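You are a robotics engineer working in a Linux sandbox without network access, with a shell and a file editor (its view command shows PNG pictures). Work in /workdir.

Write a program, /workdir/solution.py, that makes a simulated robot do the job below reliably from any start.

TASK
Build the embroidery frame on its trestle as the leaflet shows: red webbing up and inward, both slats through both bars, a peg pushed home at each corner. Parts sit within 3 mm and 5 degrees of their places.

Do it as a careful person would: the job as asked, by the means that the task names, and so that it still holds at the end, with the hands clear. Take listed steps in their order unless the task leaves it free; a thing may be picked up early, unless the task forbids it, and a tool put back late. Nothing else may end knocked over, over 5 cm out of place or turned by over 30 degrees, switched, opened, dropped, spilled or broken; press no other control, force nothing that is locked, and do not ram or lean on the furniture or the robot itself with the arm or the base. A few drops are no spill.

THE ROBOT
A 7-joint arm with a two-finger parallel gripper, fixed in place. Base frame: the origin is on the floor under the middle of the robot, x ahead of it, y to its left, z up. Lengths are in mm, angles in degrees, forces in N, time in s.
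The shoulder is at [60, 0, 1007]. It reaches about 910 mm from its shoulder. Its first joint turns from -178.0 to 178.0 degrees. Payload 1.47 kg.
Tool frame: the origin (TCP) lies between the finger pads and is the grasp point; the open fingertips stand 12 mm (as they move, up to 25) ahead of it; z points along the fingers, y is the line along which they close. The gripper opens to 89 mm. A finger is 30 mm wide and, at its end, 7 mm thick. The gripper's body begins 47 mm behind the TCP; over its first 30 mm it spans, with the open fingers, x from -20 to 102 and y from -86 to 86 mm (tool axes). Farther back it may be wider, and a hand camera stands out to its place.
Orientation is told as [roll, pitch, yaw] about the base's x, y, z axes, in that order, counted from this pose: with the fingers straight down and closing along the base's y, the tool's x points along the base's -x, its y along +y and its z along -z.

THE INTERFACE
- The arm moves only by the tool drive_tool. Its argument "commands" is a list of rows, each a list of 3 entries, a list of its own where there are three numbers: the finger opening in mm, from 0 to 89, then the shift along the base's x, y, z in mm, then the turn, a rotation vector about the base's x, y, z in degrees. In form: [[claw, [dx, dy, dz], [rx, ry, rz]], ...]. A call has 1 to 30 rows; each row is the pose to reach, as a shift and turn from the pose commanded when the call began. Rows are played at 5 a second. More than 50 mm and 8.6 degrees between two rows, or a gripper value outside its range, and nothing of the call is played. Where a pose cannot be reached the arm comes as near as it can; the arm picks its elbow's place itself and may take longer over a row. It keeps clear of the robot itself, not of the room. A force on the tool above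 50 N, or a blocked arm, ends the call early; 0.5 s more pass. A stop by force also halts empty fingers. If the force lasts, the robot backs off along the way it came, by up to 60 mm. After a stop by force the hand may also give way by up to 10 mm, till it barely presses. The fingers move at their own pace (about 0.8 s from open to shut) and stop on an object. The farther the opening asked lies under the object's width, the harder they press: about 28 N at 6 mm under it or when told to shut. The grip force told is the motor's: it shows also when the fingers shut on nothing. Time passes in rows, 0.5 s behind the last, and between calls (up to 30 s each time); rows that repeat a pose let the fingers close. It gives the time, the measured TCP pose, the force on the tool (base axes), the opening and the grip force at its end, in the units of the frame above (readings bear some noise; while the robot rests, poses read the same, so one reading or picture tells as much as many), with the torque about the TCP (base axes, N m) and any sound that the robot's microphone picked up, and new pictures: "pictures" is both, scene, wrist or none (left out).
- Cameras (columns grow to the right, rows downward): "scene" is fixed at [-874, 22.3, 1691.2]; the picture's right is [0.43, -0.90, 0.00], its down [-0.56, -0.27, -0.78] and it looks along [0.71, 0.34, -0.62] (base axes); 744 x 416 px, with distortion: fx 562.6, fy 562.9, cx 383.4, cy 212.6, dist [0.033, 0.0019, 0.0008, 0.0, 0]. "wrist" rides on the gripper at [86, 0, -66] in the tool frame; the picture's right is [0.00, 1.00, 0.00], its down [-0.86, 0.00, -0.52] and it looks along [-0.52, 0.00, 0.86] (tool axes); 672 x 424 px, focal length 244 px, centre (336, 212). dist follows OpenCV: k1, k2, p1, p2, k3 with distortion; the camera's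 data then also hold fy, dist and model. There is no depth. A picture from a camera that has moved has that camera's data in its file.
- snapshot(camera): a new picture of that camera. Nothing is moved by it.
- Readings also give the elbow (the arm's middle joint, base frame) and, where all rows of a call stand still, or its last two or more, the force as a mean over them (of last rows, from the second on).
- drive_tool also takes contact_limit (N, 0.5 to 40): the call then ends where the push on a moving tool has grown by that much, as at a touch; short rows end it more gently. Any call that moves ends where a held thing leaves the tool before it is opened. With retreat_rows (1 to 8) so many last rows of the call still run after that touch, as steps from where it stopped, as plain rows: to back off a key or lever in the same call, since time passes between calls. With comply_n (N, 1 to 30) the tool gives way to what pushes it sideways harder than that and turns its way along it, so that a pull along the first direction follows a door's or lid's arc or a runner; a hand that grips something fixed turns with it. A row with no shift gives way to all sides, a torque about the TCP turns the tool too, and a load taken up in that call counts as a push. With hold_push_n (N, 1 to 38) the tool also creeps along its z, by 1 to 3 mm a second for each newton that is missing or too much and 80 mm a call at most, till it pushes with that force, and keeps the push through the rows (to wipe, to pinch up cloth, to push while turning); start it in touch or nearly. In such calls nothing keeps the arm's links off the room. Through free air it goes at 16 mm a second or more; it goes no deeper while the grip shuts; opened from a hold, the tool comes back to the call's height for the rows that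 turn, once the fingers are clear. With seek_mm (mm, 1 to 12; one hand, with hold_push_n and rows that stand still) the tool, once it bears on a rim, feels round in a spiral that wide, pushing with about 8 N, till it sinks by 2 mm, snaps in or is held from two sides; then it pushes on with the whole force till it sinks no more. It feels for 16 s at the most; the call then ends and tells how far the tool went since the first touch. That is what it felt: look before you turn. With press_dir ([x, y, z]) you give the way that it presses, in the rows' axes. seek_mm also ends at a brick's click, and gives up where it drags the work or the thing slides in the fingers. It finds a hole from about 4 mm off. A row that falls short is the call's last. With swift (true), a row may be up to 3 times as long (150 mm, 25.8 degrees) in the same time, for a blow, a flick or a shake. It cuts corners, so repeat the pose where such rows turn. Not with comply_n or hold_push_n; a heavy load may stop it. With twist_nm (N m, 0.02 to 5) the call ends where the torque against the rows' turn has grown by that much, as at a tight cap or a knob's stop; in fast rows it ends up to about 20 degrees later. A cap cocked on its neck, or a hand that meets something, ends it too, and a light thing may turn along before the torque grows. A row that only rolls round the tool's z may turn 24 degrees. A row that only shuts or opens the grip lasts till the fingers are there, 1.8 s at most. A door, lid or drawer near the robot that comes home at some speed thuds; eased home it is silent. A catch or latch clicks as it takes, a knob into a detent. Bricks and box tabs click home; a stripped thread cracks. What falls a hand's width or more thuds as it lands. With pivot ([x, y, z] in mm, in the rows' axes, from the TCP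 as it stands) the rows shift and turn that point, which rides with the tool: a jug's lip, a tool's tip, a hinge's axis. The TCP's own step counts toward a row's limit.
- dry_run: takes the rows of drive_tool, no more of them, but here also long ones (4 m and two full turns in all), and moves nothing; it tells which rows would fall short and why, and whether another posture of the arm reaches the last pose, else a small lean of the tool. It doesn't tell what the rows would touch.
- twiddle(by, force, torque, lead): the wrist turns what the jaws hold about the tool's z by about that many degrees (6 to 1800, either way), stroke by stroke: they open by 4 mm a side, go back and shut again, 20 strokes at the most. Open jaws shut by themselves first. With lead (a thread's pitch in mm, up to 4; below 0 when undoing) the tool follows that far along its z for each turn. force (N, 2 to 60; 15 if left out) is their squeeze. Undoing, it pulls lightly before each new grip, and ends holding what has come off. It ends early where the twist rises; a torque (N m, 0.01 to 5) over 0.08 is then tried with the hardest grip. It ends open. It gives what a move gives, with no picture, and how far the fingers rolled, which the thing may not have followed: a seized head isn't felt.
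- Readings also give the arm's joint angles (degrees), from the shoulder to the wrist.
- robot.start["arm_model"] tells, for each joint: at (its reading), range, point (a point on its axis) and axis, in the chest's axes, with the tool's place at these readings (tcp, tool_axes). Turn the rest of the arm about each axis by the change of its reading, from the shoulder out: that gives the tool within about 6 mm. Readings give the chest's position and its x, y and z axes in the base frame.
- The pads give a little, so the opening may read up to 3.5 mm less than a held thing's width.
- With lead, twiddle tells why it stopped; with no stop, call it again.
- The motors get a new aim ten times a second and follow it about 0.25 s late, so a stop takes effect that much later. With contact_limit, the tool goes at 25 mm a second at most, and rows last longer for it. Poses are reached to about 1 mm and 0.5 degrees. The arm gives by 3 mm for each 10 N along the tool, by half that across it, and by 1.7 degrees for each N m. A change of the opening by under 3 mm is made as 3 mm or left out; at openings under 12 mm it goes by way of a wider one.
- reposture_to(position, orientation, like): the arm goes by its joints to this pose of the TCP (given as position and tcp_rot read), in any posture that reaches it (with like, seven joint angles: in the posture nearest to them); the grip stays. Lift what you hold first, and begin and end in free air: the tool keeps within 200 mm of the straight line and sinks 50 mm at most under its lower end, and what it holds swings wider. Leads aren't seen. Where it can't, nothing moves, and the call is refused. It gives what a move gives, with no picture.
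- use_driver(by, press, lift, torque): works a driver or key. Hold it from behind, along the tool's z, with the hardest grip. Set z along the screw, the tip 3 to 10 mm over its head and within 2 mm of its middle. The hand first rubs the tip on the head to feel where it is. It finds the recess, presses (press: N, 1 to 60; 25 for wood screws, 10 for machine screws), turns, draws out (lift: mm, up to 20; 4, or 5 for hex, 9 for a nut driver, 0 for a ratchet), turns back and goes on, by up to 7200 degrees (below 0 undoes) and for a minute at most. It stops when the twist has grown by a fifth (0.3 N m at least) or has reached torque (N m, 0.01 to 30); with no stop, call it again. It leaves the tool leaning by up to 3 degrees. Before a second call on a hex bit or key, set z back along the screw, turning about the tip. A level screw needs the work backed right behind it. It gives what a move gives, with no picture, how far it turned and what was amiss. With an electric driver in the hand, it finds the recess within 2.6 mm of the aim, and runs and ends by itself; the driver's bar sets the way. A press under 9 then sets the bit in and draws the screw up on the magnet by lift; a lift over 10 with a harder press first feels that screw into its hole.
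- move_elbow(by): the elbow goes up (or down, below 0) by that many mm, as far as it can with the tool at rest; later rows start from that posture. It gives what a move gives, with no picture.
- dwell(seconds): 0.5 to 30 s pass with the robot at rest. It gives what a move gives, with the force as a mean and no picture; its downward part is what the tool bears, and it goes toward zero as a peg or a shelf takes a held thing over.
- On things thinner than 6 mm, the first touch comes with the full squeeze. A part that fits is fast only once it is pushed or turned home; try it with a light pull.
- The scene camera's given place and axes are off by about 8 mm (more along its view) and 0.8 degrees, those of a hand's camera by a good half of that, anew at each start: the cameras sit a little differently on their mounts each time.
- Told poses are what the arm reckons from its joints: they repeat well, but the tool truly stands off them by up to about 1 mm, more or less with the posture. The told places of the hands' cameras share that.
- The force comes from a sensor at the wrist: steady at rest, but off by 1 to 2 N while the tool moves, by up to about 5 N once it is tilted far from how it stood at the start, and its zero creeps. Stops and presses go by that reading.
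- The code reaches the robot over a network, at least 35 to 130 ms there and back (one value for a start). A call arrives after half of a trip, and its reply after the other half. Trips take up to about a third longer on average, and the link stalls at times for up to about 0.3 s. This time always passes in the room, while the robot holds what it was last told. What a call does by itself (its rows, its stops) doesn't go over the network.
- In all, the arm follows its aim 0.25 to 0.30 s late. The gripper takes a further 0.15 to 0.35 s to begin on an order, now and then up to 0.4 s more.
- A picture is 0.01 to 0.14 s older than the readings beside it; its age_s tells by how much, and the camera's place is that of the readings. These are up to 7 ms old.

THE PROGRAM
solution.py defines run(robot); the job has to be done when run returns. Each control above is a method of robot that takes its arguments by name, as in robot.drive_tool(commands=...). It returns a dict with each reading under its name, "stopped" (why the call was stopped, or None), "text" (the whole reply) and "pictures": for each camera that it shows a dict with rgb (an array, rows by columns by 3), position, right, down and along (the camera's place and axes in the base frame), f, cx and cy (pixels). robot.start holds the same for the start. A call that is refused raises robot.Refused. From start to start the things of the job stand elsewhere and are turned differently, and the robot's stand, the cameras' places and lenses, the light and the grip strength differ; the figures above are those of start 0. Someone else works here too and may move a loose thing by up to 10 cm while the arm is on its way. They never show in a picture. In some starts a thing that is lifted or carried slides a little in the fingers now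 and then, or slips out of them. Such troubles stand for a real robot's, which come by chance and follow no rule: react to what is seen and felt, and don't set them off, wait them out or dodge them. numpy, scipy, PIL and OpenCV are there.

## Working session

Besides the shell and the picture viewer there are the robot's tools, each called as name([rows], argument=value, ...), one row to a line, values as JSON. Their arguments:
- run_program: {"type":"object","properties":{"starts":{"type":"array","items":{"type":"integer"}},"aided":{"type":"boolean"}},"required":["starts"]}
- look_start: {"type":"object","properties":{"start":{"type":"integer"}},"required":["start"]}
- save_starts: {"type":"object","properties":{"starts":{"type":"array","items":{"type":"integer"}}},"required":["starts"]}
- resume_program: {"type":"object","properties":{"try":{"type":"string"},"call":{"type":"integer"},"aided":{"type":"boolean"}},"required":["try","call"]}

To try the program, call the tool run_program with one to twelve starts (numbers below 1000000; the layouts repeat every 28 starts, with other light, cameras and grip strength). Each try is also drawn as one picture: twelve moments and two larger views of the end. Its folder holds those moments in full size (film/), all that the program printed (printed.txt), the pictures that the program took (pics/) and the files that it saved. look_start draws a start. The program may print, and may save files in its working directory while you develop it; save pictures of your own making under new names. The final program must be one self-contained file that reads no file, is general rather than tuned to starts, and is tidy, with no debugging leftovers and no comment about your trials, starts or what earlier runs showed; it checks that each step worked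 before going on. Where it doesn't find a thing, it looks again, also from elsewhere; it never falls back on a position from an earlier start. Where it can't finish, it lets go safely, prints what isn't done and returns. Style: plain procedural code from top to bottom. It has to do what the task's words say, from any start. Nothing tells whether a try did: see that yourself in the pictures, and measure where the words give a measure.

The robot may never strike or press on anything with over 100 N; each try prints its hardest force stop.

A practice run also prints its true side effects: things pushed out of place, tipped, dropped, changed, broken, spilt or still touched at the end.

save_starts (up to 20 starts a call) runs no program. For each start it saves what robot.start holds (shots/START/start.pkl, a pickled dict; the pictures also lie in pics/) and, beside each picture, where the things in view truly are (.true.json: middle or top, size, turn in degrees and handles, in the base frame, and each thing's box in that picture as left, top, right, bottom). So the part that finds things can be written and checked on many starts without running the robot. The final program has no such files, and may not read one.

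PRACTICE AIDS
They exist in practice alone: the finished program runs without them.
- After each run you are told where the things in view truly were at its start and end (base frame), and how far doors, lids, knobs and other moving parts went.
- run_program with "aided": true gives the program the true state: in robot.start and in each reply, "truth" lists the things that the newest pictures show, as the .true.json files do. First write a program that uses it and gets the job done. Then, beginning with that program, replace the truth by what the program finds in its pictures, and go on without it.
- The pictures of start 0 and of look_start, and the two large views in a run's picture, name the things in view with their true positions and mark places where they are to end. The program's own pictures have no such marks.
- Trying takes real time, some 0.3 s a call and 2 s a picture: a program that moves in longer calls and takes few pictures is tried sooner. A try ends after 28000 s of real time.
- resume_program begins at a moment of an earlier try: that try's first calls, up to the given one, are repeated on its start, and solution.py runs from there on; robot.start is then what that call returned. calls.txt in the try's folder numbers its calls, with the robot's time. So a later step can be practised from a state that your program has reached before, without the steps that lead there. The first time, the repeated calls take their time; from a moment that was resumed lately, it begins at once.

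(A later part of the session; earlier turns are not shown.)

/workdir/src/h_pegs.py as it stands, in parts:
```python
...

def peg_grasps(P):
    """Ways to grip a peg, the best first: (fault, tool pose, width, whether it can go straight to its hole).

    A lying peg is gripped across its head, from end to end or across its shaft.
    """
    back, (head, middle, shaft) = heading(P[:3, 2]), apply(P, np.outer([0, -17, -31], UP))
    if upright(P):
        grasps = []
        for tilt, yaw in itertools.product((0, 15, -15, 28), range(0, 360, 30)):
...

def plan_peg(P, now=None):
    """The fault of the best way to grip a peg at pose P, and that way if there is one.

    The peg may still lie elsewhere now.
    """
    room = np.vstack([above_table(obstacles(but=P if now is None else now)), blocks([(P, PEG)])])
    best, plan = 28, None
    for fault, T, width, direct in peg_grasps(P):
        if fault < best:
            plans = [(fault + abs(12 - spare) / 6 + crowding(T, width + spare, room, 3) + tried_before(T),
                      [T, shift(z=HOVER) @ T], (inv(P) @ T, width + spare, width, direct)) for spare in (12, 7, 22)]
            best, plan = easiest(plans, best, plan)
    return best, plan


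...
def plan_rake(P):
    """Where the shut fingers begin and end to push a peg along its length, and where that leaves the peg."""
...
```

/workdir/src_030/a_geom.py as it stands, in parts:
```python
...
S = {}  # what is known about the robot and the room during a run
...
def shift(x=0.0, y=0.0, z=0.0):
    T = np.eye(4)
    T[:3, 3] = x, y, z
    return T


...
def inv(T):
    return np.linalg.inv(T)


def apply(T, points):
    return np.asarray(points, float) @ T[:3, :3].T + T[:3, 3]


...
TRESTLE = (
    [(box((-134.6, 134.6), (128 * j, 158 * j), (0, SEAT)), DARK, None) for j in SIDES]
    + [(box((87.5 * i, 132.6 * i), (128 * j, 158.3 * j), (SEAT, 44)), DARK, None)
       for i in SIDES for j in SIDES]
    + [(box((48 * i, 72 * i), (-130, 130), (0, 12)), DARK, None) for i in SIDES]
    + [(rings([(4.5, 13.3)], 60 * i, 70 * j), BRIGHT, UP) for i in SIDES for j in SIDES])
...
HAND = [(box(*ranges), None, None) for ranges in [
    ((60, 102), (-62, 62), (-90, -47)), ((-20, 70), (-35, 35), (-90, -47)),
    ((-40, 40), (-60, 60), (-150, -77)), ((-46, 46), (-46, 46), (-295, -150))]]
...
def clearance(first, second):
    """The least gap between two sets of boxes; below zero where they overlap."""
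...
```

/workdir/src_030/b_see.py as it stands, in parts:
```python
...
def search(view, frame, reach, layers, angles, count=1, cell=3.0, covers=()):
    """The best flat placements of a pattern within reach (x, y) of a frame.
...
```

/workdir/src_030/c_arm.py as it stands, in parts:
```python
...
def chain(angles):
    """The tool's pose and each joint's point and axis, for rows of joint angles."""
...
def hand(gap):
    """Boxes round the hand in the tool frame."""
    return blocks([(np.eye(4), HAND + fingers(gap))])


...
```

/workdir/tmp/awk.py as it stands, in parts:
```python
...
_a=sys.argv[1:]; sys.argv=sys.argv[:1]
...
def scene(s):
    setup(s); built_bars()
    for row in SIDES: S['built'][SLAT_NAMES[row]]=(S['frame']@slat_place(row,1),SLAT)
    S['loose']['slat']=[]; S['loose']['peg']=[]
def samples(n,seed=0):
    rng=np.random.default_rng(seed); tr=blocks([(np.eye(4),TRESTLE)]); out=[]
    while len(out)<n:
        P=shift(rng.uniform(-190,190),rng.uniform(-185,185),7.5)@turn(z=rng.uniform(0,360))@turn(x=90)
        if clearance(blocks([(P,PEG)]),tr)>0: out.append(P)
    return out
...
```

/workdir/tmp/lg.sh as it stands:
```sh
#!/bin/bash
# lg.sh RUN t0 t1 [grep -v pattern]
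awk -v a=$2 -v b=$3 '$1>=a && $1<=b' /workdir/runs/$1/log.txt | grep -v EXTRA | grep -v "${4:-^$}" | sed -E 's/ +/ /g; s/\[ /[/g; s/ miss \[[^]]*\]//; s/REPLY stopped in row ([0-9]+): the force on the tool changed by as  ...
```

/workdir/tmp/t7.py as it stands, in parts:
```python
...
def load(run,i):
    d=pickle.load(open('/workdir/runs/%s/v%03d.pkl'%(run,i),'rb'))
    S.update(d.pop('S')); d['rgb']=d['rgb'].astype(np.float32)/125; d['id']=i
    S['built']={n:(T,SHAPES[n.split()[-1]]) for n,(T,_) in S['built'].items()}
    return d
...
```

```bash
cd /workdir && cat src/d_find.py src/e_hold.py
```

```text
# ---------------------------------------------------------------- looking round

TRESTLE_PATTERN = [
    ("dark", 25, [((-132, 132), (128 * j, 158 * j), 1) for j in SIDES]
     + [((-132, 132), (165 * j, 185 * j), -0.5) for j in SIDES]),
    ("dark", 8, [((48 * i, 72 * i), (-128, 128), 1) for i in SIDES] + [((-40, 40), (-110, 110), -0.5)])]
# For each kind of part: its pattern, the angles to try, and the heights at which its middle may lie.
PATTERNS = {
    "bar": ([("pale", 28, [((-14, 14), (-150, 150), 1), ((-3, 14), (-80, 80), -1)]
              + [((-14, 14), (155 * j, 175 * j), -1) for j in SIDES]),
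             ("red", 29, [((-3, 23), (-80, 80), 1)])], np.arange(0, 360, 3), [14]),
    "slat": ([("pale", 15, [((-150, 150), (-12, 12), 1)]
               + [((-150, 150), (17 * j, 29 * j), -0.7) for j in SIDES])], np.arange(0, 180, 3), [15.5, 3.5]),
    "block": ([("dark", 25, [((-25, 25), (-90, 90), 1)]
                + [((42 * i, 55 * i), (-90, 90), -1) for i in SIDES])], np.arange(0, 180, 5), [15])}
ANY_PART_PATTERN = [("part", 20, [((-150, 150), (-11, 11), 1)]
                     + [((-150, 150), (24 * j, 36 * j), -0.3) for j in SIDES]
                     + [((165 * i, 190 * i), (-11, 11), -1) for i in SIDES])]
# Places of the camera over the trestle's frame from which all of the table is seen.
LOOKOUTS = [(30, -90, 480), (330, -60, 380), (-250, -60, 400), (440, 20, 300), (0, -170, 280), (0, 70, 330),
            (250, 80, 300)]


def tool_pose(point, yaw, tilt=0.0):
    """The tool at a point, with its camera toward the heading yaw and raised by tilt."""
    return shift(*point) @ turn(z=yaw - 180) @ turn(y=tilt) @ DOWN


def bearing(point):
    return heading(point[:3] - S["arm"]["point"][0])


def look_from(eye, yaw=None):
    """Takes a picture downward from this point, or from as near to it as the arm gets."""
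    yaw = bearing(eye) if yaw is None else yaw
    room, own, plans = obstacles(), hand(S["gap"]), []
    for tilt, aside, (out, left) in itertools.product(
            (31, 20, 8), (0, -30, 30, -60, 60), ((0, 0), (-60, 0), (60, 0), (-130, 0), (0, -90), (60, -170))):
        T = tool_pose(eye + apply(turn(z=bearing(eye)), [out, left, 0]), yaw + aside, tilt) @ shift(*-S["lens"])
        free = clearance(T @ own, room)
        fault = (31 - tilt) / 10 + abs(aside) / 40 + np.hypot(out, left) / 12 + max(0, 60 - free) / 10
        plans += [(fault, [T], T)] if free > 20 else []
    for _ in range(5):
        T = easiest(plans)[1]
        if T is None:
            break
        if try_travel(T):
            return look()
        plans = [plan for plan in plans if apart(plan[2], T)[0] > 55]
    raise Mishap("the camera can't get to its viewpoint")


def find_leaflet(view):
    """The leaflet, standing on its lower edge and leaning back."""
    paper = cv2.morphologyEx(colours(view)["paper"].astype(np.uint8), cv2.MORPH_OPEN, np.ones((3, 3)))
    paper = cv2.morphologyEx(paper, cv2.MORPH_CLOSE, np.ones((7, 7)))
    v, u = np.indices(paper.shape).reshape(2, -1)
    place = apply(inv(S["frame"]), on_plane(view, np.c_[u, v], S["frame"][2, 3])).reshape(*paper.shape, 3)
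    paper[(place[..., 1] < 100) | (abs(place[..., 0]) > 550)] = 0
    patches = cv2.findContours(paper, cv2.RETR_EXTERNAL, cv2.CHAIN_APPROX_SIMPLE)[0]
    for patch in sorted(patches, key=cv2.contourArea)[-1:]:
        u, v = cv2.approxPolyDP(cv2.convexHull(patch), 8, True)[:, 0].T
        corners = place[v, u]
        for a, b in sorted(zip(corners, np.roll(corners, 1, 0)), key=lambda edge: edge[0][1] + edge[1][1]):
            if 360 < np.linalg.norm(a - b) < 460 and abs(a - b)[0] > abs(a - b)[1]:
                return S["frame"] @ shift(*(a + b) / 2) @ turn(z=(heading(a - b) + 90) % 180 - 90) @ turn(x=-26)
    return None


def find_trestle():
    """Finds the trestle and the leaflet, and learns how the camera sits on the hand."""
    shoulder = S["arm"]["point"][0]
    table = shoulder[2] - 267  # a first guess: level with the robot's foot
    S["frame"], S["mount"] = shift(z=table), np.eye(4)
    S["fixed"] = [(np.eye(4), BODY), (S["frame"], TABLE)]
    scene = make_view(S["robot"].start["pictures"]["scene"])
    v, u = np.nonzero(colours(scene)["red"] | colours(scene)["pale"])
    points = on_plane(scene, np.c_[u, v], table + 20)
    points = points[np.linalg.norm(points - shoulder, axis=1) < 900]
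    toward = bearing(np.median(points, axis=0) if len(points) else S["tool"][:3, 3])
    for aside in (0, 35, -35, -75, 70):
        ahead = shift(shoulder[0], shoulder[1], table) @ turn(z=np.clip(toward + aside, -60, 110) - 90)
        views = [look_from(apply(ahead, [0, 450, 480]))]
        score, T = search(views[0], ahead @ shift(y=530), (400, 300), TRESTLE_PATTERN,
                          np.arange(-90, 90, 3), cell=5)[0]
        T, share = fit(views, TRESTLE, T, [10, 10, 20, 0.1, 0.1, 3], reach=10)
        if score > 0.6 and share > 0.5:
            break
    else:
        raise Mishap("the trestle is nowhere to be seen")
    S["frame"] = T = T @ turn(z=180 if apply(inv(T), shoulder)[1] > 0 else 0)
    yaw = heading(T[:3, 0])
    views.append(look_from(apply(T, LOOKOUTS[0]), yaw + 90))
    leaflet = find_leaflet(views[-1])
    # A leaflet that isn't made out is given all the room behind the trestle.
    leaflets = [T @ shift(x, 160) @ turn(x=-26) for x in (-100, 60)] if leaflet is None else [leaflet]
    S["fixed"] = [(np.eye(4), BODY), (T, TABLE), (T, TRESTLE)] + [(pose, LEAFLET) for pose in leaflets]
    set_claw(0)
    for point, side in (((-10, -10, 170), 180), ((10, -10, 150), 0), ((0, 0, 110), 90)):
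        travel(S["frame"] @ tool_pose(point, side))
        views.append(look())
        T, share = fit(views, TRESTLE, T, [10, 10, 15, 0.02, 0.02, 3], reach=16, calibrate=True)
        S["frame"] = T
    # A light touch between the rails tells the table's height.
    move(T @ tool_pose((0, 0, finger_tip(0) + 12), 90))
    views.append(look())
    if move(shift(z=-30) @ S["tool"], limit=3, step=1.5):
        raise Mishap("the table isn't where it seems to be")
    T = shift(z=S["tool"][2, 3] - finger_tip(0) - T[2, 3]) @ T
    rise(110)
    T, share = fit(views, TRESTLE, T, [3, 3, 0.02, 0.02, 0.02, 1], reach=10, calibrate=True)
    if share < 0.6:
        raise Mishap("the trestle's place isn't certain")
    S["frame"] = T
    S["fixed"][1:3] = [(T, TABLE), (T, TRESTLE)]
    S["found"] = True


def find_parts(view, kind):
    """The loose bars, slats or blocks that a picture shows lying flat, the right way up."""
    layers, angles, heights = PATTERNS[kind]
    taken = S["fixed"][3:] + list(S["built"].values()) + (S["fixed"][2:3] if kind == "block" else [])
    # Once a grasp has failed, a doubtful match is left to a closer look.
    found, enough = [], 0.45 if kind == "block" else 0.7 if S["failed"] else 0.58
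    for score, T in search(view, S["frame"] @ shift(x=60), (560, 280), layers, angles, 3, 4.0, taken):
        if score < 0.55:
            break
        guesses = [T @ shift(z=z) for z in heights]
        T, share = best_fit([view], SHAPES[kind], guesses, [8, 8, 1, 0.3, 0.3, 3], 0.95, reach=6)
        if share > enough:
            found.append(T)
    return found


def webbing_seen(views, T):
    """How well the pictures bear out the webbing of a bar with pose T."""
    spots = box((-2, 4, 10, 16, 21), np.linspace(-72, 72, 10), [14.5])
    return sum(confirmed(view, "red", T, spots)[~behind(spots, (inv(T) @ camera(view))[:3, 3], BAR[0][0])].sum()
               for view in views)


def find_fallen(view, kind):
    """A bar or slat that lies askew, rolled over or on other things; it is looked at from two sides."""
    table = S["frame"][2, 3]
    known = S["fixed"][3:] + list(S["built"].values()) + [
        (T, SHAPES[other]) for other in ("bar", "slat") for T in S["loose"][other]]
    for score, T in search(view, S["frame"] @ shift(x=60), (560, 280), ANY_PART_PATTERN,
                           np.arange(0, 180, 3), 2, 4.0, known):
        if score < 0.4:
            break
        views = [look_from(apply(T, [0, 110 * side, 310])) for side in SIDES]
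        middles = [on_plane(view, project(view, T, [[along, 0, 20]]), table + z)[0]
                   for along in (0, -22, 22) for z in (15, 40, 65)]
        guesses = [shift(*middle) @ turn(z=heading(T[:3, 0])) for middle in middles]
        if kind == "slat":
            guesses = [P @ turn(x=roll) for roll in (0, -40, 40) for P in guesses]
            T, share = best_fit(views, SLAT, guesses, [15, 10, 15, 10, 8, 3], reach=16, covers=known)
            # Pictures tell little of a slat's roll, so it counts as level unless they speak against that.
            level = T @ turn(x=heading([T[2, 2], -T[2, 1]]))
            level = fit(views, SLAT, level, [3, 3, 3, 0.05, 2, 1], reach=4, covers=known)
            T, share = level if level[1] > share - 0.04 else (T, share)
        else:
            guesses, leeway = [P @ turn(z=90) for P in guesses], [10, 15, 15, 8, 12, 3]
            T, _ = best_fit(views, BAR[:1], guesses, leeway, reach=16, covers=known)
            T = max((T @ turn(y=roll) @ turn(z=end) for roll in (0, 90, 180, 270) for end in (0, 180)),
                    key=lambda P: webbing_seen(views, P))
            T, share = fit(views, BAR, T, leeway, covers=known)
            share *= share > 0.85 or webbing_seen(views, T) > 3
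        if share > 0.55:
            return [T]
    return []


def peg_leeway(T):
    """How far a resting peg may be off, in its own frame."""
    return [3, 3, 1, 2, 2, 0.01] if upright(T) else [3, 0.4, 3, 1.5, 10, 0.01]


def peg_poses(heads, pitch):
    """Poses of a peg with its head at one of these points, pointing all ways; a pitch of -90 stands it up."""
    turns = [turn(z=yaw) @ turn(x=90 + pitch) for yaw in range(0, 360, 8)]
    return np.concatenate([shift(*head) @ np.array(turns) for head in heads])


def likeliest_peg(views, poses):
    """Of these poses, the one in which the pictures best bear out a peg."""
    spots = np.vstack([np.outer(np.linspace(-38, 4, 15), UP), box((-4, 4), (-4, 4), (-4, 3))])
    spots = np.array([apply(T, spots) for T in poses])
    return poses[sum(confirmed(view, "teal", np.eye(4), spots).sum(1) for view in views).argmax()]


def find_pegs(view):
    """The loose pegs that a picture shows, lying or standing in a hole, the clearest first."""
    placed = [thing for name, thing in S["built"].items() if name in PEG_NAMES.values()]
    teal = colours(view)["teal"] & (hidden(view, S["fixed"][3:] + placed) == 0)
    teal, found = cv2.morphologyEx(teal.astype(np.uint8), cv2.MORPH_CLOSE, np.ones((3, 3))), []
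    holes = [apply(T, [0, y, 32]) for T in S["loose"]["block"] for y in (-67.5, -22.5, 22.5, 67.5)]
    for _ in range(12):
        depth = cv2.GaussianBlur(cv2.distanceTransform(teal, cv2.DIST_L2, 5), (0, 0), 1)
        pixel = np.array(np.unravel_index(depth.argmax(), depth.shape)[::-1])
        head = on_plane(view, pixel[None], S["frame"][2, 3] + 7.5)[0]
        scale = view["f"] / apply(inv(camera(view)), head)[2]
        if depth.max() < max(0.9, 2.5 * scale):
            break
        standing = [hole for hole in holes if np.linalg.norm(project(view, np.eye(4), hole) - pixel) < 9 * scale]
        T = shift(*standing[0]) if standing else likeliest_peg([view], peg_poses([head], 0))
        x, y, _ = apply(inv(S["frame"]), head)
        if depth.max() < 14 * scale and abs(x) < 650 and -215 < y < 400:
            found.append(fit([view], PEG, T, peg_leeway(T), reach=4))
        teal[hidden(view, [(T, PEG)]) > 0] = 0
        cv2.circle(teal, pixel.tolist(), int(1.5 * depth.max()) + 2, 0, -1)
    return [T for T, share in sorted(found, key=lambda result: -result[1]) if share > 0.3]


def missing():
    """The parts that are not in their places yet, in the leaflet's order."""
    return [name for names in (BAR_NAMES, SLAT_NAMES, PEG_NAMES) for name in names.values() if name not in S["built"]]


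def mark_built(name, place, shape):
    S["built"][name] = (S["frame"] @ place, shape)
    S["begun"].discard(name)


def add_loose(kind, poses):
    """Notes these parts, unless they are known already."""
    for T in poses:
        long = {"bar": 1, "slat": 0, "peg": 2}[kind]
        if all(np.linalg.norm(np.delete((inv(old) @ T)[:3, 3], long)) > 12 or apart(old, T)[0] > 40
               for old in S["loose"][kind]):
            S["loose"][kind].append(T)


def survey(kind):
    """Looks over the table, from one place after another, till the loose parts of this kind are found."""
    loose = S["loose"]
    loose.update(bar=[], slat=[], peg=[])
    wanted = {other: sum(name.endswith(other) for name in missing()) for other in ("bar", "slat")}
    set_claw(89)
    for eye in LOOKOUTS[kind == "peg":] + LOOKOUTS[:kind == "peg"]:
        view = look_from(apply(S["frame"], eye), heading(S["frame"][:3, 1]))
        loose["block"] = find_parts(view, "block")[:1] or loose["block"]
        add_loose("peg", find_pegs(view))
        for other in wanted:
            if len(loose[other]) < wanted[other]:
                add_loose(other, find_parts(view, other))
        if len(loose[kind]) < wanted.get(kind, 0):
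            add_loose(kind, find_fallen(view, kind))
        if len(loose[kind]) >= wanted.get(kind, 1):
            break
    if not loose[kind]:
        raise Mishap("no loose %s is to be seen" % kind)
    return loose[kind]


# ---------------------------------------------------------------- holding things

HOVER = 85.0  # how high over a grasp the hand comes and goes


def crowding(T, gap, room, wanted):
    """A fault for the hand that comes down to pose T; it grows as the hand has less room than wanted."""
    own = T @ hand(gap)
    free = clearance(np.vstack([own, shift(z=30) @ own[len(HAND):]]), room)
    return 8 * max(0.0, 1 - free / wanted) ** 2 + (20 if free < 0 else 0)


def tried_before(T):
    """A fault for a grasp that has failed already."""
    return 3.0 * sum(distance < 10 and angle < 8 for distance, angle in (apart(T, old) for old in S["failed"]))


def on_trestle(P):
    x, y, _ = (inv(S["frame"]) @ P)[:3, 3]
    return abs(x) < 175 and abs(y) < 170


def urgency(P):
    """A bonus for a part that has fallen onto the trestle or onto other things."""
    return 8 * on_trestle(P) + (0 if P[2, 3] < S["frame"][2, 3] + 18 else 3)


def covering(kind, P):
    """The things that may hide some of this loose part from above, as (pose, shape)."""
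    if kind == "slat" or P[2, 3] < S["frame"][2, 3] + 18:
        return list(S["built"].values()) + [(T, BLOCK) for T in S["loose"]["block"]]
    return []


def pick(kind, P, grasp, gap, width, leeway):
    """Takes the part at pose P, with the tool at the pose grasp in the part's frame."""
    expected, shape, covers = P, SHAPES[kind], covering(kind, P)
    set_claw(gap)
    S["failed"].append(P @ grasp)
    travel(shift(z=HOVER) @ P @ grasp)
    for height in (33, 0):
        view = look()
        if shows(view, P, shape, covers):
            P, share = fit([view], shape, P, leeway, reach=10 if height else 6, covers=covers)
            if share < 0.5:
                raise Mishap("the %s is no longer where it was" % kind)
        T = shift(z=height) @ P @ grasp
        move(T, limit=4, step=5 if height else 3)
        if apart(S["tool"], T)[0] > (5 if kind == "slat" else 3.5):
            raise Mishap("the fingers met something above the %s" % kind)
    set_claw(0)
    if not -3.5 < S["gap"] - width < (7 if kind == "peg" else 1.5):
        raise Mishap("the %s isn't between the fingers" % kind)
    S["failed"].pop()
    pose = inv(S["tool"]) @ P
    pose[1, 3] = inv(grasp)[1, 3]
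    S["held"] = {"kind": kind, "shape": shape, "pose": pose, "width": S["gap"], "from": P}
    S["loose"][kind] = [T for T in S["loose"][kind] if apart(T, expected)[0] > 1]


def held_pose():
    return S["tool"] @ S["held"]["pose"]


def measure_held(view, leeway, covers=()):
    """Sees how the held part sits in the fingers now; it may have slid, swung or rolled."""
    held, pad = S["held"], shift(z=finger_tip(S["gap"]) - 8)
    swing = 12 if held["kind"] == "peg" else 4
    rolls = (0, -8, 8, -16, 16) if held["kind"] == "bar" else (0,)
    guesses = [view["tool"] @ shift(x, 0, z) @ pad @ turn(roll, angle) @ inv(pad) @ held["pose"]
               for x in (0, -7, 7) for angle in (0, -swing, swing) for z in (0, 4) for roll in rolls]
    T, share = best_fit([view], held["shape"], guesses, leeway, 0.88, reach=10, covers=covers)
    if share < 0.35:
        raise Mishap("the %s has shifted in the fingers" % held["kind"])
    held["pose"] = inv(view["tool"]) @ T
    return T


def carrying(T):
    """The tool's pose when the held part has pose T."""
    return T @ inv(S["held"]["pose"])


def bring(T, point=(0, 0, 0)):
    """Brings the held part to pose T, with this point of it placed most exactly."""
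    move(carrying(T))
    miss = apply(T, point) - apply(held_pose(), point)
    if np.linalg.norm(miss) > 0.6:
        move(shift(*miss) @ S["tool"])


def frame_seen(view, covers=()):
    """The trestle's pose as this picture shows it."""
    T, share = fit([view], TRESTLE, S["frame"], [0.7, 0.7, 0.3, 0.02, 0.02, 0.15], reach=4,
                   covers=list(S["built"].values()) + list(covers))
    return T if share > 0.5 else S["frame"]


def set_down(P):
    """Lays the held part down with pose P and takes the hand away."""
    travel(carrying(shift(z=70) @ P))
    move(carrying(shift(z=15) @ P), limit=4, step=5)
    move(carrying(shift(z=-1) @ P), limit=3, step=1.5)
    withdraw(S["gap"] + 7)


def lay_aside(ways, regrip=None):
    """Lays the held part down on a free place to the right of the trestle, and gives its pose there.

    Each way is (fault, a pose that tells how the part is turned, its height over
    the table). regrip gives, for a pose of the part, the grasp that is to follow.
    """
    shape, room, plans = S["held"]["shape"], above_table(obstacles()), []
    corners = np.vstack([corners for corners, _, _ in shape])
    for (fault, lying, height), x, y, yaw in itertools.product(
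            ways, range(160, 340, 30), range(-100, 101, 50), range(0, 360, 30)):
        P = shift(x, y) @ turn(z=yaw) @ turn(*rotvec(lying))
        spread = apply(P, corners)
        P = S["frame"] @ shift(z=height - spread[:, 2].min()) @ P
        free = clearance(blocks([(P, shape)]), room) if abs(spread[:, 1]).max() < 168 else 0
        if free > 12:
            poses = [carrying(P)] + ([regrip(P)] if regrip else [])
            plans.append((fault + max(0, 35 - free) / 5 + abs(y) / 100 + apart(P, held_pose())[1] / 90
                          + sum(crowding(T, S["gap"] + 10, room, 10) for T in poses), poses, P))
    P = easiest(plans)[1]
    if P is None:
        raise Mishap("there is no room to lay the %s down" % S["held"]["kind"])
    set_down(P)
    return P
```

```bash
cd /workdir && python3 - <<'E'
import glob,re,os
n=0;ns=0
for d in sorted(glob.glob('runs/0[123]?_start*')):
    f=d+'/log.txt'
    if not os.path.exists(f): continue
    L=open(f).read().split('\n'); n+=1; pk=None
    end=open(d+'/printed.txt').read().strip().split('\n') if os.path.exists(d+'/printed.txt') else ['']
    end=[e for e in end if e.startswith(('The frame','Not '))]
    for i,l in enumerate(L):
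        m=re.match(r'\s*(\d+) PICKED (\w+)',l)
        if m: pk=(int(m[1]),m[2])
        if 'MISHAP the peg has slipped' in l:
            r=[x for x in L[max(0,i-4):i] if 'REPLY' in x]
            p=re.search(r'position: \[(.*?)\]',r[-1]) if r else None
            print(d[5:],l.split()[0],'pick',pk,p[1] if p else '-',[x.split()[-1] for x in L[max(0,i-4):i] if 'HEARD' in x],end[-1][:22] if end else '')
print(n)
E
cat src/z_debug.py | head -60
```

```text
019_start30 306 pick (297, 'peg') - [] The frame is built.
019_start30 463 pick (461, 'peg') 557.1, 274.1, 854.5 [] The frame is built.
019_start34 475 pick (468, 'peg') 630.4, 240.6, 970.3 ['thud'] Not seen in place: nea
021_start34 806 pick (798, 'peg') 383.7, 288.8, 883.1 ['thud'] Not seen in place: nea
023_start28 414 pick (408, 'peg') - [] Not seen in place: nea
023_start29 263 pick (255, 'peg') - [] Not seen in place: nea
023_start29 418 pick (408, 'peg') - [] Not seen in place: nea
023_start42 274 pick (267, 'peg') - [] The frame is built.
023_start42 433 pick (426, 'peg') - [] The frame is built.
023_start42 564 pick (557, 'peg') - [] The frame is built.
024_start28 671 pick (666, 'peg') - [] Not seen in place: nea
025_start28 284 pick (277, 'peg') - [] The frame is built.
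025_start28 445 pick (439, 'peg') - [] The frame is built.
025_start29 288 pick (281, 'peg') - [] Not seen in place: nea
025_start29 447 pick (436, 'peg') - [] Not seen in place: nea
025_start29 594 pick (586, 'peg') - [] Not seen in place: nea
025_start31 287 pick (279, 'peg') - [] The frame is built.
025_start31 442 pick (432, 'peg') - [] The frame is built.
025_start31 595 pick (583, 'peg') - [] The frame is built.
025_start35 270 pick (261, 'peg') - [] Not seen in place: nea
025_start35 377 pick (368, 'peg') - [] Not seen in place: nea
025_start35 485 pick (474, 'peg') - [] Not seen in place: nea
026_start34 585 pick (580, 'peg') 586.7, 191.4, 869.7 ['thud'] The frame is built.
026_start40 386 pick (378, 'peg') 234.0, 622.6, 902.4 ['thud'] The frame is built.
027_start47 779 pick (763, 'peg') 757.6, 238.1, 849.5 [] The frame is built.
031_start49 707 pick (703, 'peg') 555.5, 348.9, 961.8 ['thud'] Not seen in place: nea
031_start74 496 pick (490, 'peg') 486.6, 193.8, 871.5 ['thud'] The frame is built.
70


# ================================================================ DEBUG (not in the final program)
import time as _time, traceback as _tb, pickle as _pk
np.set_printoptions(precision=2, suppress=True, linewidth=200)
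_log = []
_n = [0]
def _six(T): return np.r_[T[:3, 3], rotvec(T)]
def _loc(T): return _six(inv(S["frame"]) @ T) if "frame" in S else _six(T)
def L(*a):
    with open("log.txt", "a") as f: print("%5.0f" % S.get("clock", 0), *a, file=f)
def _wrap(name, after):
    f = globals()[name]
    def g(*a, **k):
        r = f(*a, **k); after(r, *a, **k); return r
    globals()[name] = g
def _name(shape): return next((k for k, v in list(SHAPES.items()) + [("trestle", TRESTLE)] if v is shape), "other")
_note = note
def note(reply):
    S["clock"] = reply["clock"]; S["calls"] = S.get("calls", 0) + 1
    if reply.get("stopped") or "out of reach" in reply.get("text", "") or "sound" in reply.get("text", ""):
        L("  REPLY", reply.get("stopped"), "|", reply["text"][:260].replace("\n", " "))
    if reply.get("heard"): L("  HEARD", reply["heard"])
    if reply.get("pictures") and reply.get("truth"): S["truth"] = reply["truth"]
    return _note(reply)
def _on_look(v):
    _n[0] += 1; v["id"] = _n[0]
    _pk.dump({k: (x if k != "rgb" else np.clip(x * 125 + .5, 0, 255).astype(np.uint8)) for k, x in v.items()} | {"S": {k: x for k, x in S.items() if k != "robot"}}, open("v%03d.pkl" % _n[0], "wb"))
    L("look", _n[0], "tool", _loc(v["tool"] @ inv(DOWN)), "gap", S["gap"])
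_wrap("look", _on_look)
_depth = [0]
def _on_fit(r, views, shape, T, leeway, **k):
    if not _depth[0]:
        L("  fit", _name(shape), [v.get("id") for v in views], "share %.2f" % r[1], _loc(r[0]), "moved", _six(inv(T) @ r[0]), *(["mount", _six(S["mount"])] if k.get("calibrate") else []))
        with open("fits.pkl", "ab") as f: _pk.dump(([v.get("id") for v in views], _name(shape), T, r[0], leeway, k, S["mount"]), f)
_wrap("fit", _on_fit)
def _quiet(name):
    f = globals()[name]
    def g(*a, **k):
        _depth[0] += 1
        try: r = f(*a, **k)
        finally: _depth[0] -= 1
        L(" ", name, a[1:], [_loc(T).round(0).astype(int).tolist() for T in r]); return r
    globals()[name] = g
_quiet("find_parts"); _quiet("find_pegs")
_wrap("find_leaflet", lambda r, v: L("  leaflet", None if r is None else _loc(r)))
_wrap("move", lambda r, T, limit=None, step=0: L("  move", r, "limit", limit, _loc(S["tool"])[:3], "miss", _six(inv(S["frame"]) @ S["tool"] @ inv(T) @ S["frame"])[3:], _loc(S["tool"])[:3] - _loc(T)[:3], "F", S["force"], S["joints"].round(0).astype(int)))
_wrap("reposture", lambda r, T, like: L("  reposture", _loc(S["tool"])[:3], S["joints"].round(0).astype(int), "like off", abs(S["joints"] - like).max().round(0)))
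_wrap("rake_peg", lambda r, P: L("DRAGGED", _loc(P), _loc(r)))
_wrap("go_straight", lambda r, T: L("  GO_STRAIGHT", r))
_wrap("go_by_joints", lambda r, T: r or L("  NO JOINT WAY", _loc(T)))
_wrap("set_claw", lambda r, g: L("  claw", g, S["gap"], "F", S["force"]))
_wrap("easiest", lambda r, plans, *a: a or L("  easiest %.2f of %d" % (r[0], len(plans))))
_wrap("plan_peg", lambda r, P, *a: L("  plan_peg %.1f" % r[0], _loc(P).round(0), r[1] and (r[1][1:], "tilt %.0f" % np.degrees(np.arccos(min(1, -(P @ r[1][0])[2, 2]))), "skew %.0f" % np.degrees(np.arcsin(np.clip(r[1][0][2, 1], -1, 1))))))
_Minit = Mishap.__init__
def _minit(self, *a):
    _Minit(self, *a); L("MISHAP", *a); S.setdefault("mishaps", []).append("%.0f %s" % (S.get("clock", 0), a[0][:50]))
Mishap.__init__ = _minit
import os as _os, json as _json
_drops = []
```

```bash
cd /workdir && cat > tmp/t8.py <<'E'
exec(open('/workdir/tmp/dev.py').read())
import re
rows=[]
for d in sorted(glob.glob('runs/02[678]_start*')+glob.glob('runs/03?_start*')):
    if not os.path.exists(d+'/log.txt'): continue
    v=pickle.load(open(sorted(glob.glob(d+'/v*.pkl'))[-1],'rb')); S.update(v['S'])
    on=False
    for l in open(d+'/log.txt'):
        if 'PICKED peg' in l: on=True; qs=[]; ts=[]
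        elif on and ('MISHAP' in l): on=False
        elif on and re.match(r'\s*\d+\s+move',l) and not any(k for k in ts[1:]): qs=[np.array(re.findall(r'\[([^\[\]]*)\]',l)[-1].split(),float)]; ts=[int(l.split()[0])]
        elif on and 'reposture' in l: qs.append(np.array(re.findall(r'\[([^\[\]]*)\]',l)[1].split(),float)); ts.append(int(l.split()[0]))
        elif on and len(qs)>1:
            on=False; q=np.array(qs); w=np.linspace(q[:-1],q[1:],20,axis=1).reshape(-1,7); p=apply(inv(S['frame']),chain(w)[0][:,:3,3])
            length=np.linalg.norm(np.diff(p,axis=0),axis=1).sum()
            rows.append((len(q)-1,p[:,2].max(),p[:,2].mean(),length,np.linalg.norm(p[0]-p[-1]),ts[-1]-ts[0],p[-1,0],p[:,1].min(),p[:,0].max(),abs(q[-1]-q[0]).max()))
r=np.array(rows); print(len(r))
for legs in (1,2,3,4):
    x=r[r[:,0]==legs]
    if len(x): print(legs,len(x),'median',np.median(x,0).round(0)[1:],'max',x.max(0).round(0)[1:])
print(np.percentile(r[:,1],[10,25,50,75,90]))
E
python3 tmp/t8.py; sed -n 60,103p src/z_debug.py
```

```text
155
1 65 median [118. 108. 221. 220.  12. 252.  -4. 394.  45.] max [181. 154. 539. 524.  15. 312. 106. 515. 253.]
2 90 median [ 169.  147.  426.  403.    5.  -88. -110.  306.  152.] max [256. 189. 727. 651.  14. 285. 117. 500. 284.]
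[112.86 119.11 167.69 172.31 181.17]
_drops = []
try: _drops = _json.load(open("/workdir/tmp/drops.json")).get(_os.getcwd().split("start")[-1], [])
except Exception: pass
_picks = {}
def _on_pick(r, kind, *a):
    _picks[kind] = _picks.get(kind, 0) + 1; S["since"] = 0; L("PICKED", kind, _picks[kind])
_wrap("pick", _on_pick)
def _maybe_drop(*a, **k):
    if S.get("held"):
        S["since"] += 1; kind = S["held"]["kind"]
        for d in _drops:
            if d[:3] == [kind, _picks[kind], S["since"]]:
                L("PROVOKED DROP", d, _loc(held_pose()))
                if len(d) > 3:
                    T = S["frame"] @ shift(*d[3][:3]) @ turn(z=d[3][5]) @ turn(*d[3][3:5], 0)
                    S["since"] = 1000; travel(carrying(T))
                S["robot"].drive_tool(commands=[[min(89, S["gap"] + 14), [0, 0, 0], [0, 0, 0]]])
                note(S["robot"].drive_tool(commands=[[0, [0, 0, 0], [0, 0, 0]]]))
_wrap("move", _maybe_drop); _wrap("reposture", _maybe_drop)
_wrap("check_frame", lambda r: L("CHECK doubted", r))
_wrap("out_of_place", lambda r, v, name, *a: L("  out_of_place", name, r))
_wrap("triangulate_peg", lambda r, v, P: L("  triangulated", _loc(P), _loc(r)))
_wrap("find_fallen", lambda r, v, kind: L("  find_fallen", kind, [_loc(T).round(0).astype(int).tolist() for T in r]))
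def _quiet_one(name, show):
    f = globals()[name]
    def g(*a, **k):
        _depth[0] += 1
        try: r = f(*a, **k)
        finally: _depth[0] -= 1
        L(" ", name, *show(r, *a)); return r
    globals()[name] = g
_quiet_one("see_peg", lambda r, v, c: (c, "%.1f" % r))
if _os.path.exists("/workdir/tmp/resume.txt"):
    def find_trestle():
        old = _pk.load(open("/workdir/runs/" + open("/workdir/tmp/resume.txt").read().strip(), "rb"))["S"]
        S.update({k: old[k] for k in ("frame", "mount", "fixed", "loose", "begun", "found", "lens", "claw")})
        S["built"] = {n: (T, SHAPES[n.split()[-1]]) for n, (T, _) in old["built"].items()}
_run = run
def run(robot):
    t = _time.process_time()
    try: _run(robot)
    except Exception:
        L(_tb.format_exc()); print(_tb.format_exc()[-300:])
    print("calls", S.get("calls"), "looks", _n[0], "cpu %.0f" % (_time.process_time() - t), [m.split()[0] for m in S.get("mishaps", [])])
```

```bash
cd /workdir && W=150 tmp/lg.sh 031_start49 915 975 | grep -E "look|find_pegs|fit peg|plan_peg|MISHAP" | head -24; cat tmp/awk.py | head -40; python3 - <<'E'
import pickle,glob
v=pickle.load(open(sorted(glob.glob('/workdir/runs/031_start49/v*.pkl'))[-1],'rb'))
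for t in v['S']['truth']:
    if 'peg' in t['name']: print(t)
E
```

```text
 920 look 162 tool [110.52 -100.1 147.99 -0.06 -0.02 -75.05] gap 0.0
 926 look 163 tool [109.96 -101.23 146.69 0.01 0.06 -75.05] gap 0.0
 932 look 164 tool [330.38 -99.44 278.3 24.42 24.25 -87.46] gap 88.9
 932 find_pegs () [[135, -106, 8, 8, -123, -124]]
 932 plan_peg 28.0 [135. -106. 8. 8. -123. -124.] None
 936 look 165 tool [136.57 -181.72 119.62 6.39 6.72 -88.86] gap 88.9
 936 find_pegs () []
 936 MISHAP the peg is no longer where it was
 943 look 166 tool [-19.65 -53.57 178.72 32.3 18.41 -116.5 ] gap 88.9
 948 look 167 tool [330.09 -99.58 278.6 24.35 24.2 -87.74] gap 88.9
 948 find_pegs () [[137, -105, 8, 12, -121, -122]]
 948 plan_peg 28.0 [137. -105. 8. 12. -121. -122.] None
 953 look 168 tool [138.33 -180.94 119.63 6.33 6.63 -89.17] gap 88.9
 953 find_pegs () []
 953 MISHAP the peg is no longer where it was
 959 look 169 tool [-19.65 -53.57 178.92 32.27 18.43 -116.4 ] gap 88.9
 965 look 170 tool [329.88 -99.37 278.3 24.29 24.38 -87.5 ] gap 88.9
 965 find_pegs () [[141, -107, 7, 11, 122, 122]]
 965 plan_peg 15.5 [141. -107. 7. 11. 122. 122.] ((72, 50, False), 'tilt 0', 'skew -80')
 970 look 171 tool [141.66 -183.41 119.23 6.5 6.31 -89.39] gap 88.9
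 970 find_pegs () []
 970 MISHAP the peg is no longer where it was
import sys
_a=sys.argv[1:]; sys.argv=sys.argv[:1]
exec(open('/workdir/tmp/plan.py').read())
def scene(s):
    setup(s); built_bars()
    for row in SIDES: S['built'][SLAT_NAMES[row]]=(S['frame']@slat_place(row,1),SLAT)
    S['loose']['slat']=[]; S['loose']['peg']=[]
def samples(n,seed=0):
    rng=np.random.default_rng(seed); tr=blocks([(np.eye(4),TRESTLE)]); out=[]
    while len(out)<n:
        P=shift(rng.uniform(-190,190),rng.uniform(-185,185),7.5)@turn(z=rng.uniform(0,360))@turn(x=90)
        if clearance(blocks([(P,PEG)]),tr)>0: out.append(P)
    return out
if _a[:1]==['map']:
    scene(int(_a[1])); img=np.full((800,800,3),255,np.uint8)
    px=lambda p:(int(400+2*p[0]),int(400-2*p[1]))
    for T,sh in [(np.eye(4),TRESTLE)]+[(inv(S['frame'])@T,sh) for T,sh in S['built'].values()]:
        for c,_,f in sh:
            if f is None:
                q=apply(T,c); cv2.rectangle(img,px(q.min(0)),px(q.max(0)),(150,150,150),1)
    n=[0,0]
    for P in samples(int(_a[2])):
        f,_=plan_peg(S['frame']@P); bad=f>25; n[int(bad)]+=1
        col=(0,0,255) if bad else (0,160,0)
        cv2.line(img,px(P[:3,3]),px(apply(P,[0,0,-42])),col,1); cv2.circle(img,px(P[:3,3]),6,col,-1)
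    print(n); cv2.imwrite('tmp/a.png',img)
def ext(P,tilts=(0,15,30,42,54),skews=(0,-18,18,-35,35)):
    room=above_table(obstacles(but=P)); back=heading(P[:3,2]); me=blocks([(P,PEG)]); plans=[]
    room=room[np.linalg.norm(room[:,:2,3]-P[:2,3],axis=1)-np.linalg.norm(room[:,:3,:3],axis=(1,2))<330]
    for (along,width,sk),yaw,tilt in itertools.product(((0,15,skews),(-26,6,skews),(-35,6,skews),(-17,50,(90,80,100))),(0,180),tilts):
        for skew in sk:
            T=low_grasp(apply(P,[0,0,along]),10,back+yaw+skew,tilt,width)
            gap=next((g for g in range(width+7,width+30,4) if clearance(T@blocks([(np.eye(4),fingers(g)[:2])]),me)>2),None)
            if gap is None: continue
            own=np.vstack([T@hand(gap),me]); free=clearance(T@hand(gap),room)
            if free<0.5: continue
            out=-T[:3,2]*[1,1,0]/max(1e-3,np.hypot(*T[:2,2]))
            for run,lift in ((0,5),(15,15),(35,15),(55,15),(30,3),(60,3)):
                v=out*run+[0,0,lift]
                sweep=np.vstack([shift(*w)@own for w in (v/2,v,v+[0,0,18],v+[0,0,36],v+[0,0,54])])
{'name': 'corner peg', 'centre': [352.0, 315.0, 747.0], 'size': [15.0, 15.0, 50.0], 'yaw': -105.0, 'tilt': 90, 'foot_top_z': [737.0, 758.0]}
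{'name': 'corner peg', 'centre': [337.0, 635.0, 793.0], 'size': [15.0, 15.0, 50.0], 'yaw': -149.0, 'tilt': 0, 'foot_top_z': [768.0, 818.0]}
{'name': 'corner peg', 'centre': [491.0, 479.0, 793.0], 'size': [15.0, 15.0, 50.0], 'yaw': -77.0, 'tilt': 0, 'foot_top_z': [768.0, 818.0]}
{'name': 'corner peg', 'centre': [350.0, 337.0, 793.0], 'size': [15.0, 15.0, 50.0], 'yaw': 0.0, 'tilt': 0, 'foot_top_z': [768.0, 818.0]}
{'name': 'corner peg block', 'centre': [608.0, 237.0, 755.0], 'size': [50.0, 180.0, 30.0], 'yaw': -51.0, 'tilt': 0, 'foot_top_z': [740.0, 770.0]}
```

```bash
cd /workdir && cat tmp/plan.py | head -30; python3 tmp/show.py 031_start49 1 -164 -165; cat src/b_see.py | sed -n 1,135p
```

```text
__name__='x'
exec(open('/workdir/tmp/dev.py').read())
LAY=pickle.load(open('tmp/layouts.pkl','rb'))
def setup(s):
    L=LAY[s]; T=L['frame']
    S.update(held=None,begun=set(),built={},failed=[],loose={k:list(x) for k,x in L['loose'].items()},frame=T,gap=89)
    learn_arm(L['start'])
    S['fixed']=[(np.eye(4),BODY),(T,TABLE),(T,TRESTLE),(L['leaflet'] if L['leaflet'] is not None else T@shift(0,230)@turn(x=-26),LEAFLET)]
_e=easiest; last=[0]
def easiest(p,*a):
    r=_e(p,*a); last[0]=r[0]; return r
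def built_bars():
    for sd in SIDES: S['built'][BAR_NAMES[sd]]=(S['frame']@bar_place(sd),BAR)
    S['loose']['bar']=[]
if sys.argv[1:]==['slat']:
  for s in range(20):
    setup(s); built_bars(); o=[]; t=time.time()
    for row in SIDES:
        P,g,way=plan_slat(S['loose']['slat'],row)
        S['loose']['slat']=[T for T in S['loose']['slat'] if np.linalg.norm(T[:3,3]-P[:3,3])>1]
        S['built'][SLAT_NAMES[row]]=(S['frame']@slat_place(row,1),SLAT)
        o.append('%.1f way %s x %.0f tilt %.0f'%(last[0],way,g[0,3],np.degrees(np.arcsin(-g[0,2]))))
    print(s,' | '.join(o),'%.1fs'%(time.time()-t))
if sys.argv[1:]==['peg']:
  for s in range(20):
    setup(s); built_bars(); o=[]; t=time.time()
    for row in SIDES: S['built'][SLAT_NAMES[row]]=(S['frame']@slat_place(row,1),SLAT)
    S['loose']['slat']=[]
    for P in S['loose']['peg']:
        f,p=plan_peg(P)


# ---------------------------------------------------------------- pictures

def make_view(picture, tool=None, gap=0.0):
    """A picture with its colours scaled so that the table reads grey."""
    rgb = picture["rgb"].astype(np.float32)
    pixels = cv2.resize(rgb, None, fx=0.125, fy=0.125, interpolation=cv2.INTER_AREA).reshape(-1, 3)
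    grey = pixels[(np.ptp(pixels, axis=1) < 0.2 * pixels.mean(1))
                  & (pixels.mean(1) > 0.5 * np.percentile(pixels.mean(1), 70))]
    told = shift(*picture["position"])
    told[:3, :3] = Rotation.from_matrix(
        np.array([picture["right"], picture["down"], picture["along"]]).T).as_matrix()
    return {"rgb": rgb / np.median(grey if len(grey) else pixels, axis=0), "told": told,
            "f": picture["f"], "centre": np.array([picture["cx"], picture["cy"]]) - 0.5,
            "tool": tool, "gap": gap}


def camera(view):
    return view["told"] if view["tool"] is None else view["told"] @ S["mount"]


def project(view, T, points):
    """Where points given in the frame T show in the picture."""
    c = apply(inv(camera(view)) @ T, points)
    return c[..., :2] / np.maximum(c[..., 2:], 1.0) * view["f"] + view["centre"]


def on_plane(view, pixels, z):
    """The points at height z that these pixels show."""
    C = camera(view)
    rays = np.c_[(pixels - view["centre"]) / view["f"], np.ones(len(pixels))] @ C[:3, :3].T
    return C[:3, 3] + rays * ((z - C[2, 3]) / np.minimum(rays[:, 2:], -1e-3))


def sample(image, pixels, outside=0.0):
    pixels = pixels.astype(np.float32)
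    return cv2.remap(image, pixels[..., 0], pixels[..., 1], cv2.INTER_LINEAR,
                     borderMode=cv2.BORDER_CONSTANT, borderValue=outside)


def paint(mask, view, T, corners):
    """Marks in the mask where a convex piece shows."""
    c = apply(inv(camera(view)) @ T, corners)
    front, back = c[c[:, 2] > 10][:, None], c[c[:, 2] <= 10]
    cuts = back + (front - back) * (10 - back[:, 2:]) / (front - back)[..., 2:]
    c = np.vstack([front[:, 0], cuts.reshape(-1, 3)])
    if len(c):
        pixels = np.round(c[:, :2] / c[:, 2:] * view["f"] + view["centre"])
        cv2.fillConvexPoly(mask, cv2.convexHull(pixels.astype(np.int32)), 1)


def hidden(view, covers=()):
    """The pixels hidden by the hand and by covers, a list of (pose, shape)."""
    mask = np.zeros(view["rgb"].shape[:2], np.uint8)
    own = [] if view["tool"] is None else [(view["tool"], fingers(view["gap"]) + PALM)]
    for T, shape in own + list(covers):
        for corners, _, _ in shape:
            paint(mask, view, T, corners)
    mask[[0, -1]] = mask[:, [0, -1]] = 1
    return cv2.dilate(mask, np.ones((5, 5), np.uint8))


def colours(view):
    """Masks of the pixels that have each material's colour."""
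    if "colours" not in view:
        r, g, b = cv2.split(cv2.GaussianBlur(view["rgb"], (0, 0), 0.8) + 0.02)
        red = r > 2.2 * g
        wood = (r > 1.22 * b) & (r > 1.04 * g) & (r - b > 0.07) & ~red
        view["colours"] = {
            "red": red & (r > 0.3), "pale": wood & (g > 0.65), "dark": wood & (g < 0.75),
            "part": red & (r > 0.3) | wood & (g > 0.5),
            "teal": (g > 1.3 * r) & (b > 1.2 * r) & (b > 0.8 * g) & (b < 1.35 * g) & (g - r > 0.05),
            "paper": (r > 1.03 * b) & (b > 0.85) & ~wood}
    return view["colours"]


# ---------------------------------------------------------------- finding things

def confirmed(view, colour, T, points):
    """For each of the points in the frame T: 1 if it shows in this colour, -1 if not, 0 if the hand hides it."""
    if "hand" not in view:
        view["hand"] = hidden(view)
    votes = (2 * colours(view)[colour].astype(np.float32) - 1) * (view["hand"] == 0)
    return sample(votes, project(view, T, points).reshape(-1, points.shape[-2], 2)).reshape(points.shape[:-1])


def search(view, frame, reach, layers, angles, count=1, cell=3.0, covers=()):
    """The best flat placements of a pattern within reach (x, y) of a frame.

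    Each layer is (colour, height, rectangles); a rectangle is (x range, y range,
    weight). Gives (score, pose) pairs, best first; a perfect match scores 1.
    """
    span = max(np.hypot(np.abs(xs).max(), np.abs(ys).max()) for _, _, rs in layers for xs, ys, _ in rs)
    k = int(span / cell) + 1
    nx, ny = int(reach[0] / cell), int(reach[1] / cell)
    x, y = np.meshgrid(np.arange(-nx - k, nx + k + 1) * cell, np.arange(-ny - k, ny + k + 1) * cell)
    seen = 1 - hidden(view, covers).astype(np.float32)
    maps = []
    for colour, z, _ in layers:
        pixels = project(view, frame, np.dstack([x, y, np.full_like(x, z)]))
        maps.append(sample((colours(view)[colour] - 0.3).astype(np.float32) * seen, pixels) + 0.3)
    u, v = np.meshgrid(np.arange(-k, k + 1) * cell, np.arange(-k, k + 1) * cell)
    best = np.full((2 * ny + 1, 2 * nx + 1), -1.0)
    best_angle = np.zeros_like(best)
    for angle in angles:
        c, s = np.cos(np.radians(angle)), np.sin(np.radians(angle))
        score = full = 0.0
        for image, (_, _, rectangles) in zip(maps, layers):
            kernel = np.zeros(u.shape, np.float32)
            for xs, ys, weight in rectangles:
                inside = np.minimum(np.ptp(xs) / 2 - abs(c * u + s * v - np.mean(xs)),
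                                    np.ptp(ys) / 2 - abs(c * v - s * u - np.mean(ys)))
                kernel += weight * np.clip(inside / cell + 0.5, 0, 1)
            score = score + cv2.matchTemplate(image, kernel, cv2.TM_CCORR)
            full += kernel[kernel > 0].sum()
        best_angle[score / full > best] = angle
        best = np.maximum(best, score / full)
    found = []
    x, y = x[k:-k, k:-k], y[k:-k, k:-k]
    xs, ys, _ = layers[0][2][0]
    for _ in range(count):
        i = np.unravel_index(best.argmax(), best.shape)
        T = shift(x[i], y[i]) @ turn(z=best_angle[i])
        found.append((best[i], frame @ T))
        local = apply(inv(T), np.dstack([x, y, 0 * x]))
        best[(abs(local[..., 0]) < 0.7 * np.ptp(xs)) & (abs(local[..., 1]) < 0.7 * np.ptp(ys))] = -1
    return found


def rim(corners, eye):
    """Evenly spread points on a convex piece's outline as seen from eye, and its direction at each."""
    hull = ConvexHull(corners)
    lit = hull.equations @ [*eye, 1] > 0
    face, k = np.nonzero(lit[:, None] & ~lit[hull.neighbors])
```

View /workdir/tmp/a.png

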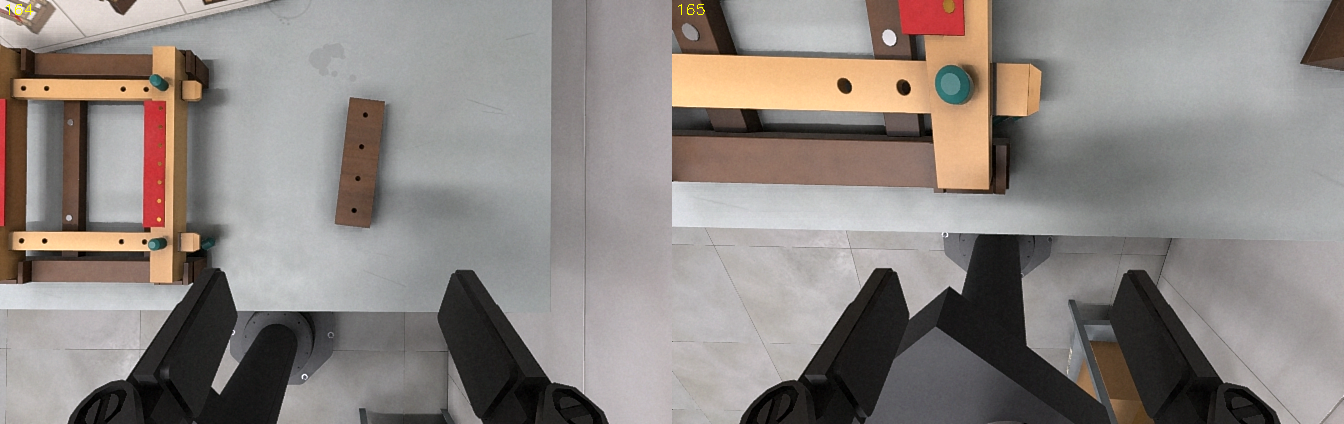

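```bash
cd /workdir && cat > tmp/t9.py <<'E'
import sys
_b=sys.argv[1:]; sys.argv=sys.argv[:1]
exec(open('/workdir/tmp/awk.py').read().split("if _a[:1]==['map']")[0])
mode=_b[0]
if mode!='old':
    def crowding(T, gap, room, wanted):
        own = T @ hand(gap)
        ways=[shift(z=30),shift(*-30*T[:3,2])]
        free = max(clearance(np.vstack([own, w @ own[len(HAND):]]), room) for w in ways)
        return 8 * max(0.0, 1 - free / wanted) ** 2 + (20 if free < 0 else 0)
if mode=='steep':
    s=open('src/h_pegs.py').read(); s=s[s.index('def peg_grasps'):s.index('def plan_peg')].replace('45, 54)','45, 54, 62, 68)'); exec(s)
scene(int(_b[1])); res=[]
for P in samples(int(_b[2]),1):
    f,_=plan_peg(S['frame']@P); k=0
    if f>=28:
        try: plan_rake(S['frame']@P); k=1
        except Mishap: k=2
    elif f>=20: k=3
    res.append((P,k,f))
pickle.dump(res,open('tmp/t9_%s_%s.pkl'%(mode,_b[1]),'wb'))
print(mode,_b[1],'grasp/rake/none/forced',[sum(k==i for _,k,_ in res) for i in range(4)])
E
nproc; time (for m in old axial steep; do for l in 0 16; do OMP_NUM_THREADS=1 OPENBLAS_NUM_THREADS=1 timeout 550 python3 tmp/t9.py $m $l 100 & done; done; wait)
```

```text
2
real	9m10.032s
user	18m11.269s
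sys	0m0.374s
```

```bash
cd /workdir && python3 - <<'E'
s=open('tmp/t9.py').read()
s=s.replace("""        try: plan_rake(S['frame']@P); k=1
        except Mishap: k=2""","        k=2")
s=s.replace("scene(int(_b[1])); res=[]","""_c=clearance
def clearance(a,b):
    ra=abs(a[:,:3,:3]).sum(2); rb=abs(b[:,:3,:3]).sum(2)
    d=(abs(a[:,None,:3,3]-b[None,:,:3,3])-ra[:,None]-rb[None]).max(2)
    if d.min()>12: return d.min()
    return _c(a[(d<=12).any(1)],b[(d<=12).any(0)])
scene(int(_b[1])); res=[]""")
open('tmp/t9.py','w').write(s)
E
export OMP_NUM_THREADS=1 OPENBLAS_NUM_THREADS=1; time (for m in old steep; do timeout 500 python3 tmp/t9.py $m 16 60 & done; wait)
```

```text
old 16 grasp/rake/none/forced [42, 0, 18, 0]
steep 16 grasp/rake/none/forced [45, 0, 15, 0]
real	0m33.424s
user	0m54.895s
sys	0m0.120s
```

```bash
cd /workdir && export OMP_NUM_THREADS=1 OPENBLAS_NUM_THREADS=1; (for m in old steep; do timeout 500 python3 tmp/t9.py $m 16 240 & done; wait); cat > tmp/t10.py <<'E'
import sys
_b=sys.argv[1:]; sys.argv=sys.argv[:1]
exec(open('/workdir/tmp/awk.py').read().split("if _a[:1]==['map']")[0])
scene(16); ims=[]
for f in _b:
    img=np.full((700,700,3),255,np.uint8); px=lambda p:(int(350+1.7*p[0]),int(350-1.7*p[1]))
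    for T,sh in [(np.eye(4),TRESTLE)]+[(inv(S['frame'])@T,sh) for T,sh in S['built'].values()]:
        for c,_,fa in sh:
            if fa is None: q=apply(T,c); cv2.rectangle(img,px(q.min(0)),px(q.max(0)),(150,150,150),1)
    for P,k,fault in pickle.load(open(f,'rb')):
        col=[(180,220,180),(255,0,0),(0,0,255),(0,160,255)][k]
        cv2.line(img,px(P[:3,3]),px(apply(P,[0,0,-42])),col,1+(k>0)); cv2.circle(img,px(P[:3,3]),7,col,-1)
    ims.append(img)
cv2.imwrite('tmp/a.png',np.hstack(ims))
E
python3 tmp/t10.py tmp/t9_old_16.pkl tmp/t9_steep_16.pkl
```

```text
old 16 grasp/rake/none/forced [163, 0, 77, 0]
steep 16 grasp/rake/none/forced [175, 0, 62, 3]
```

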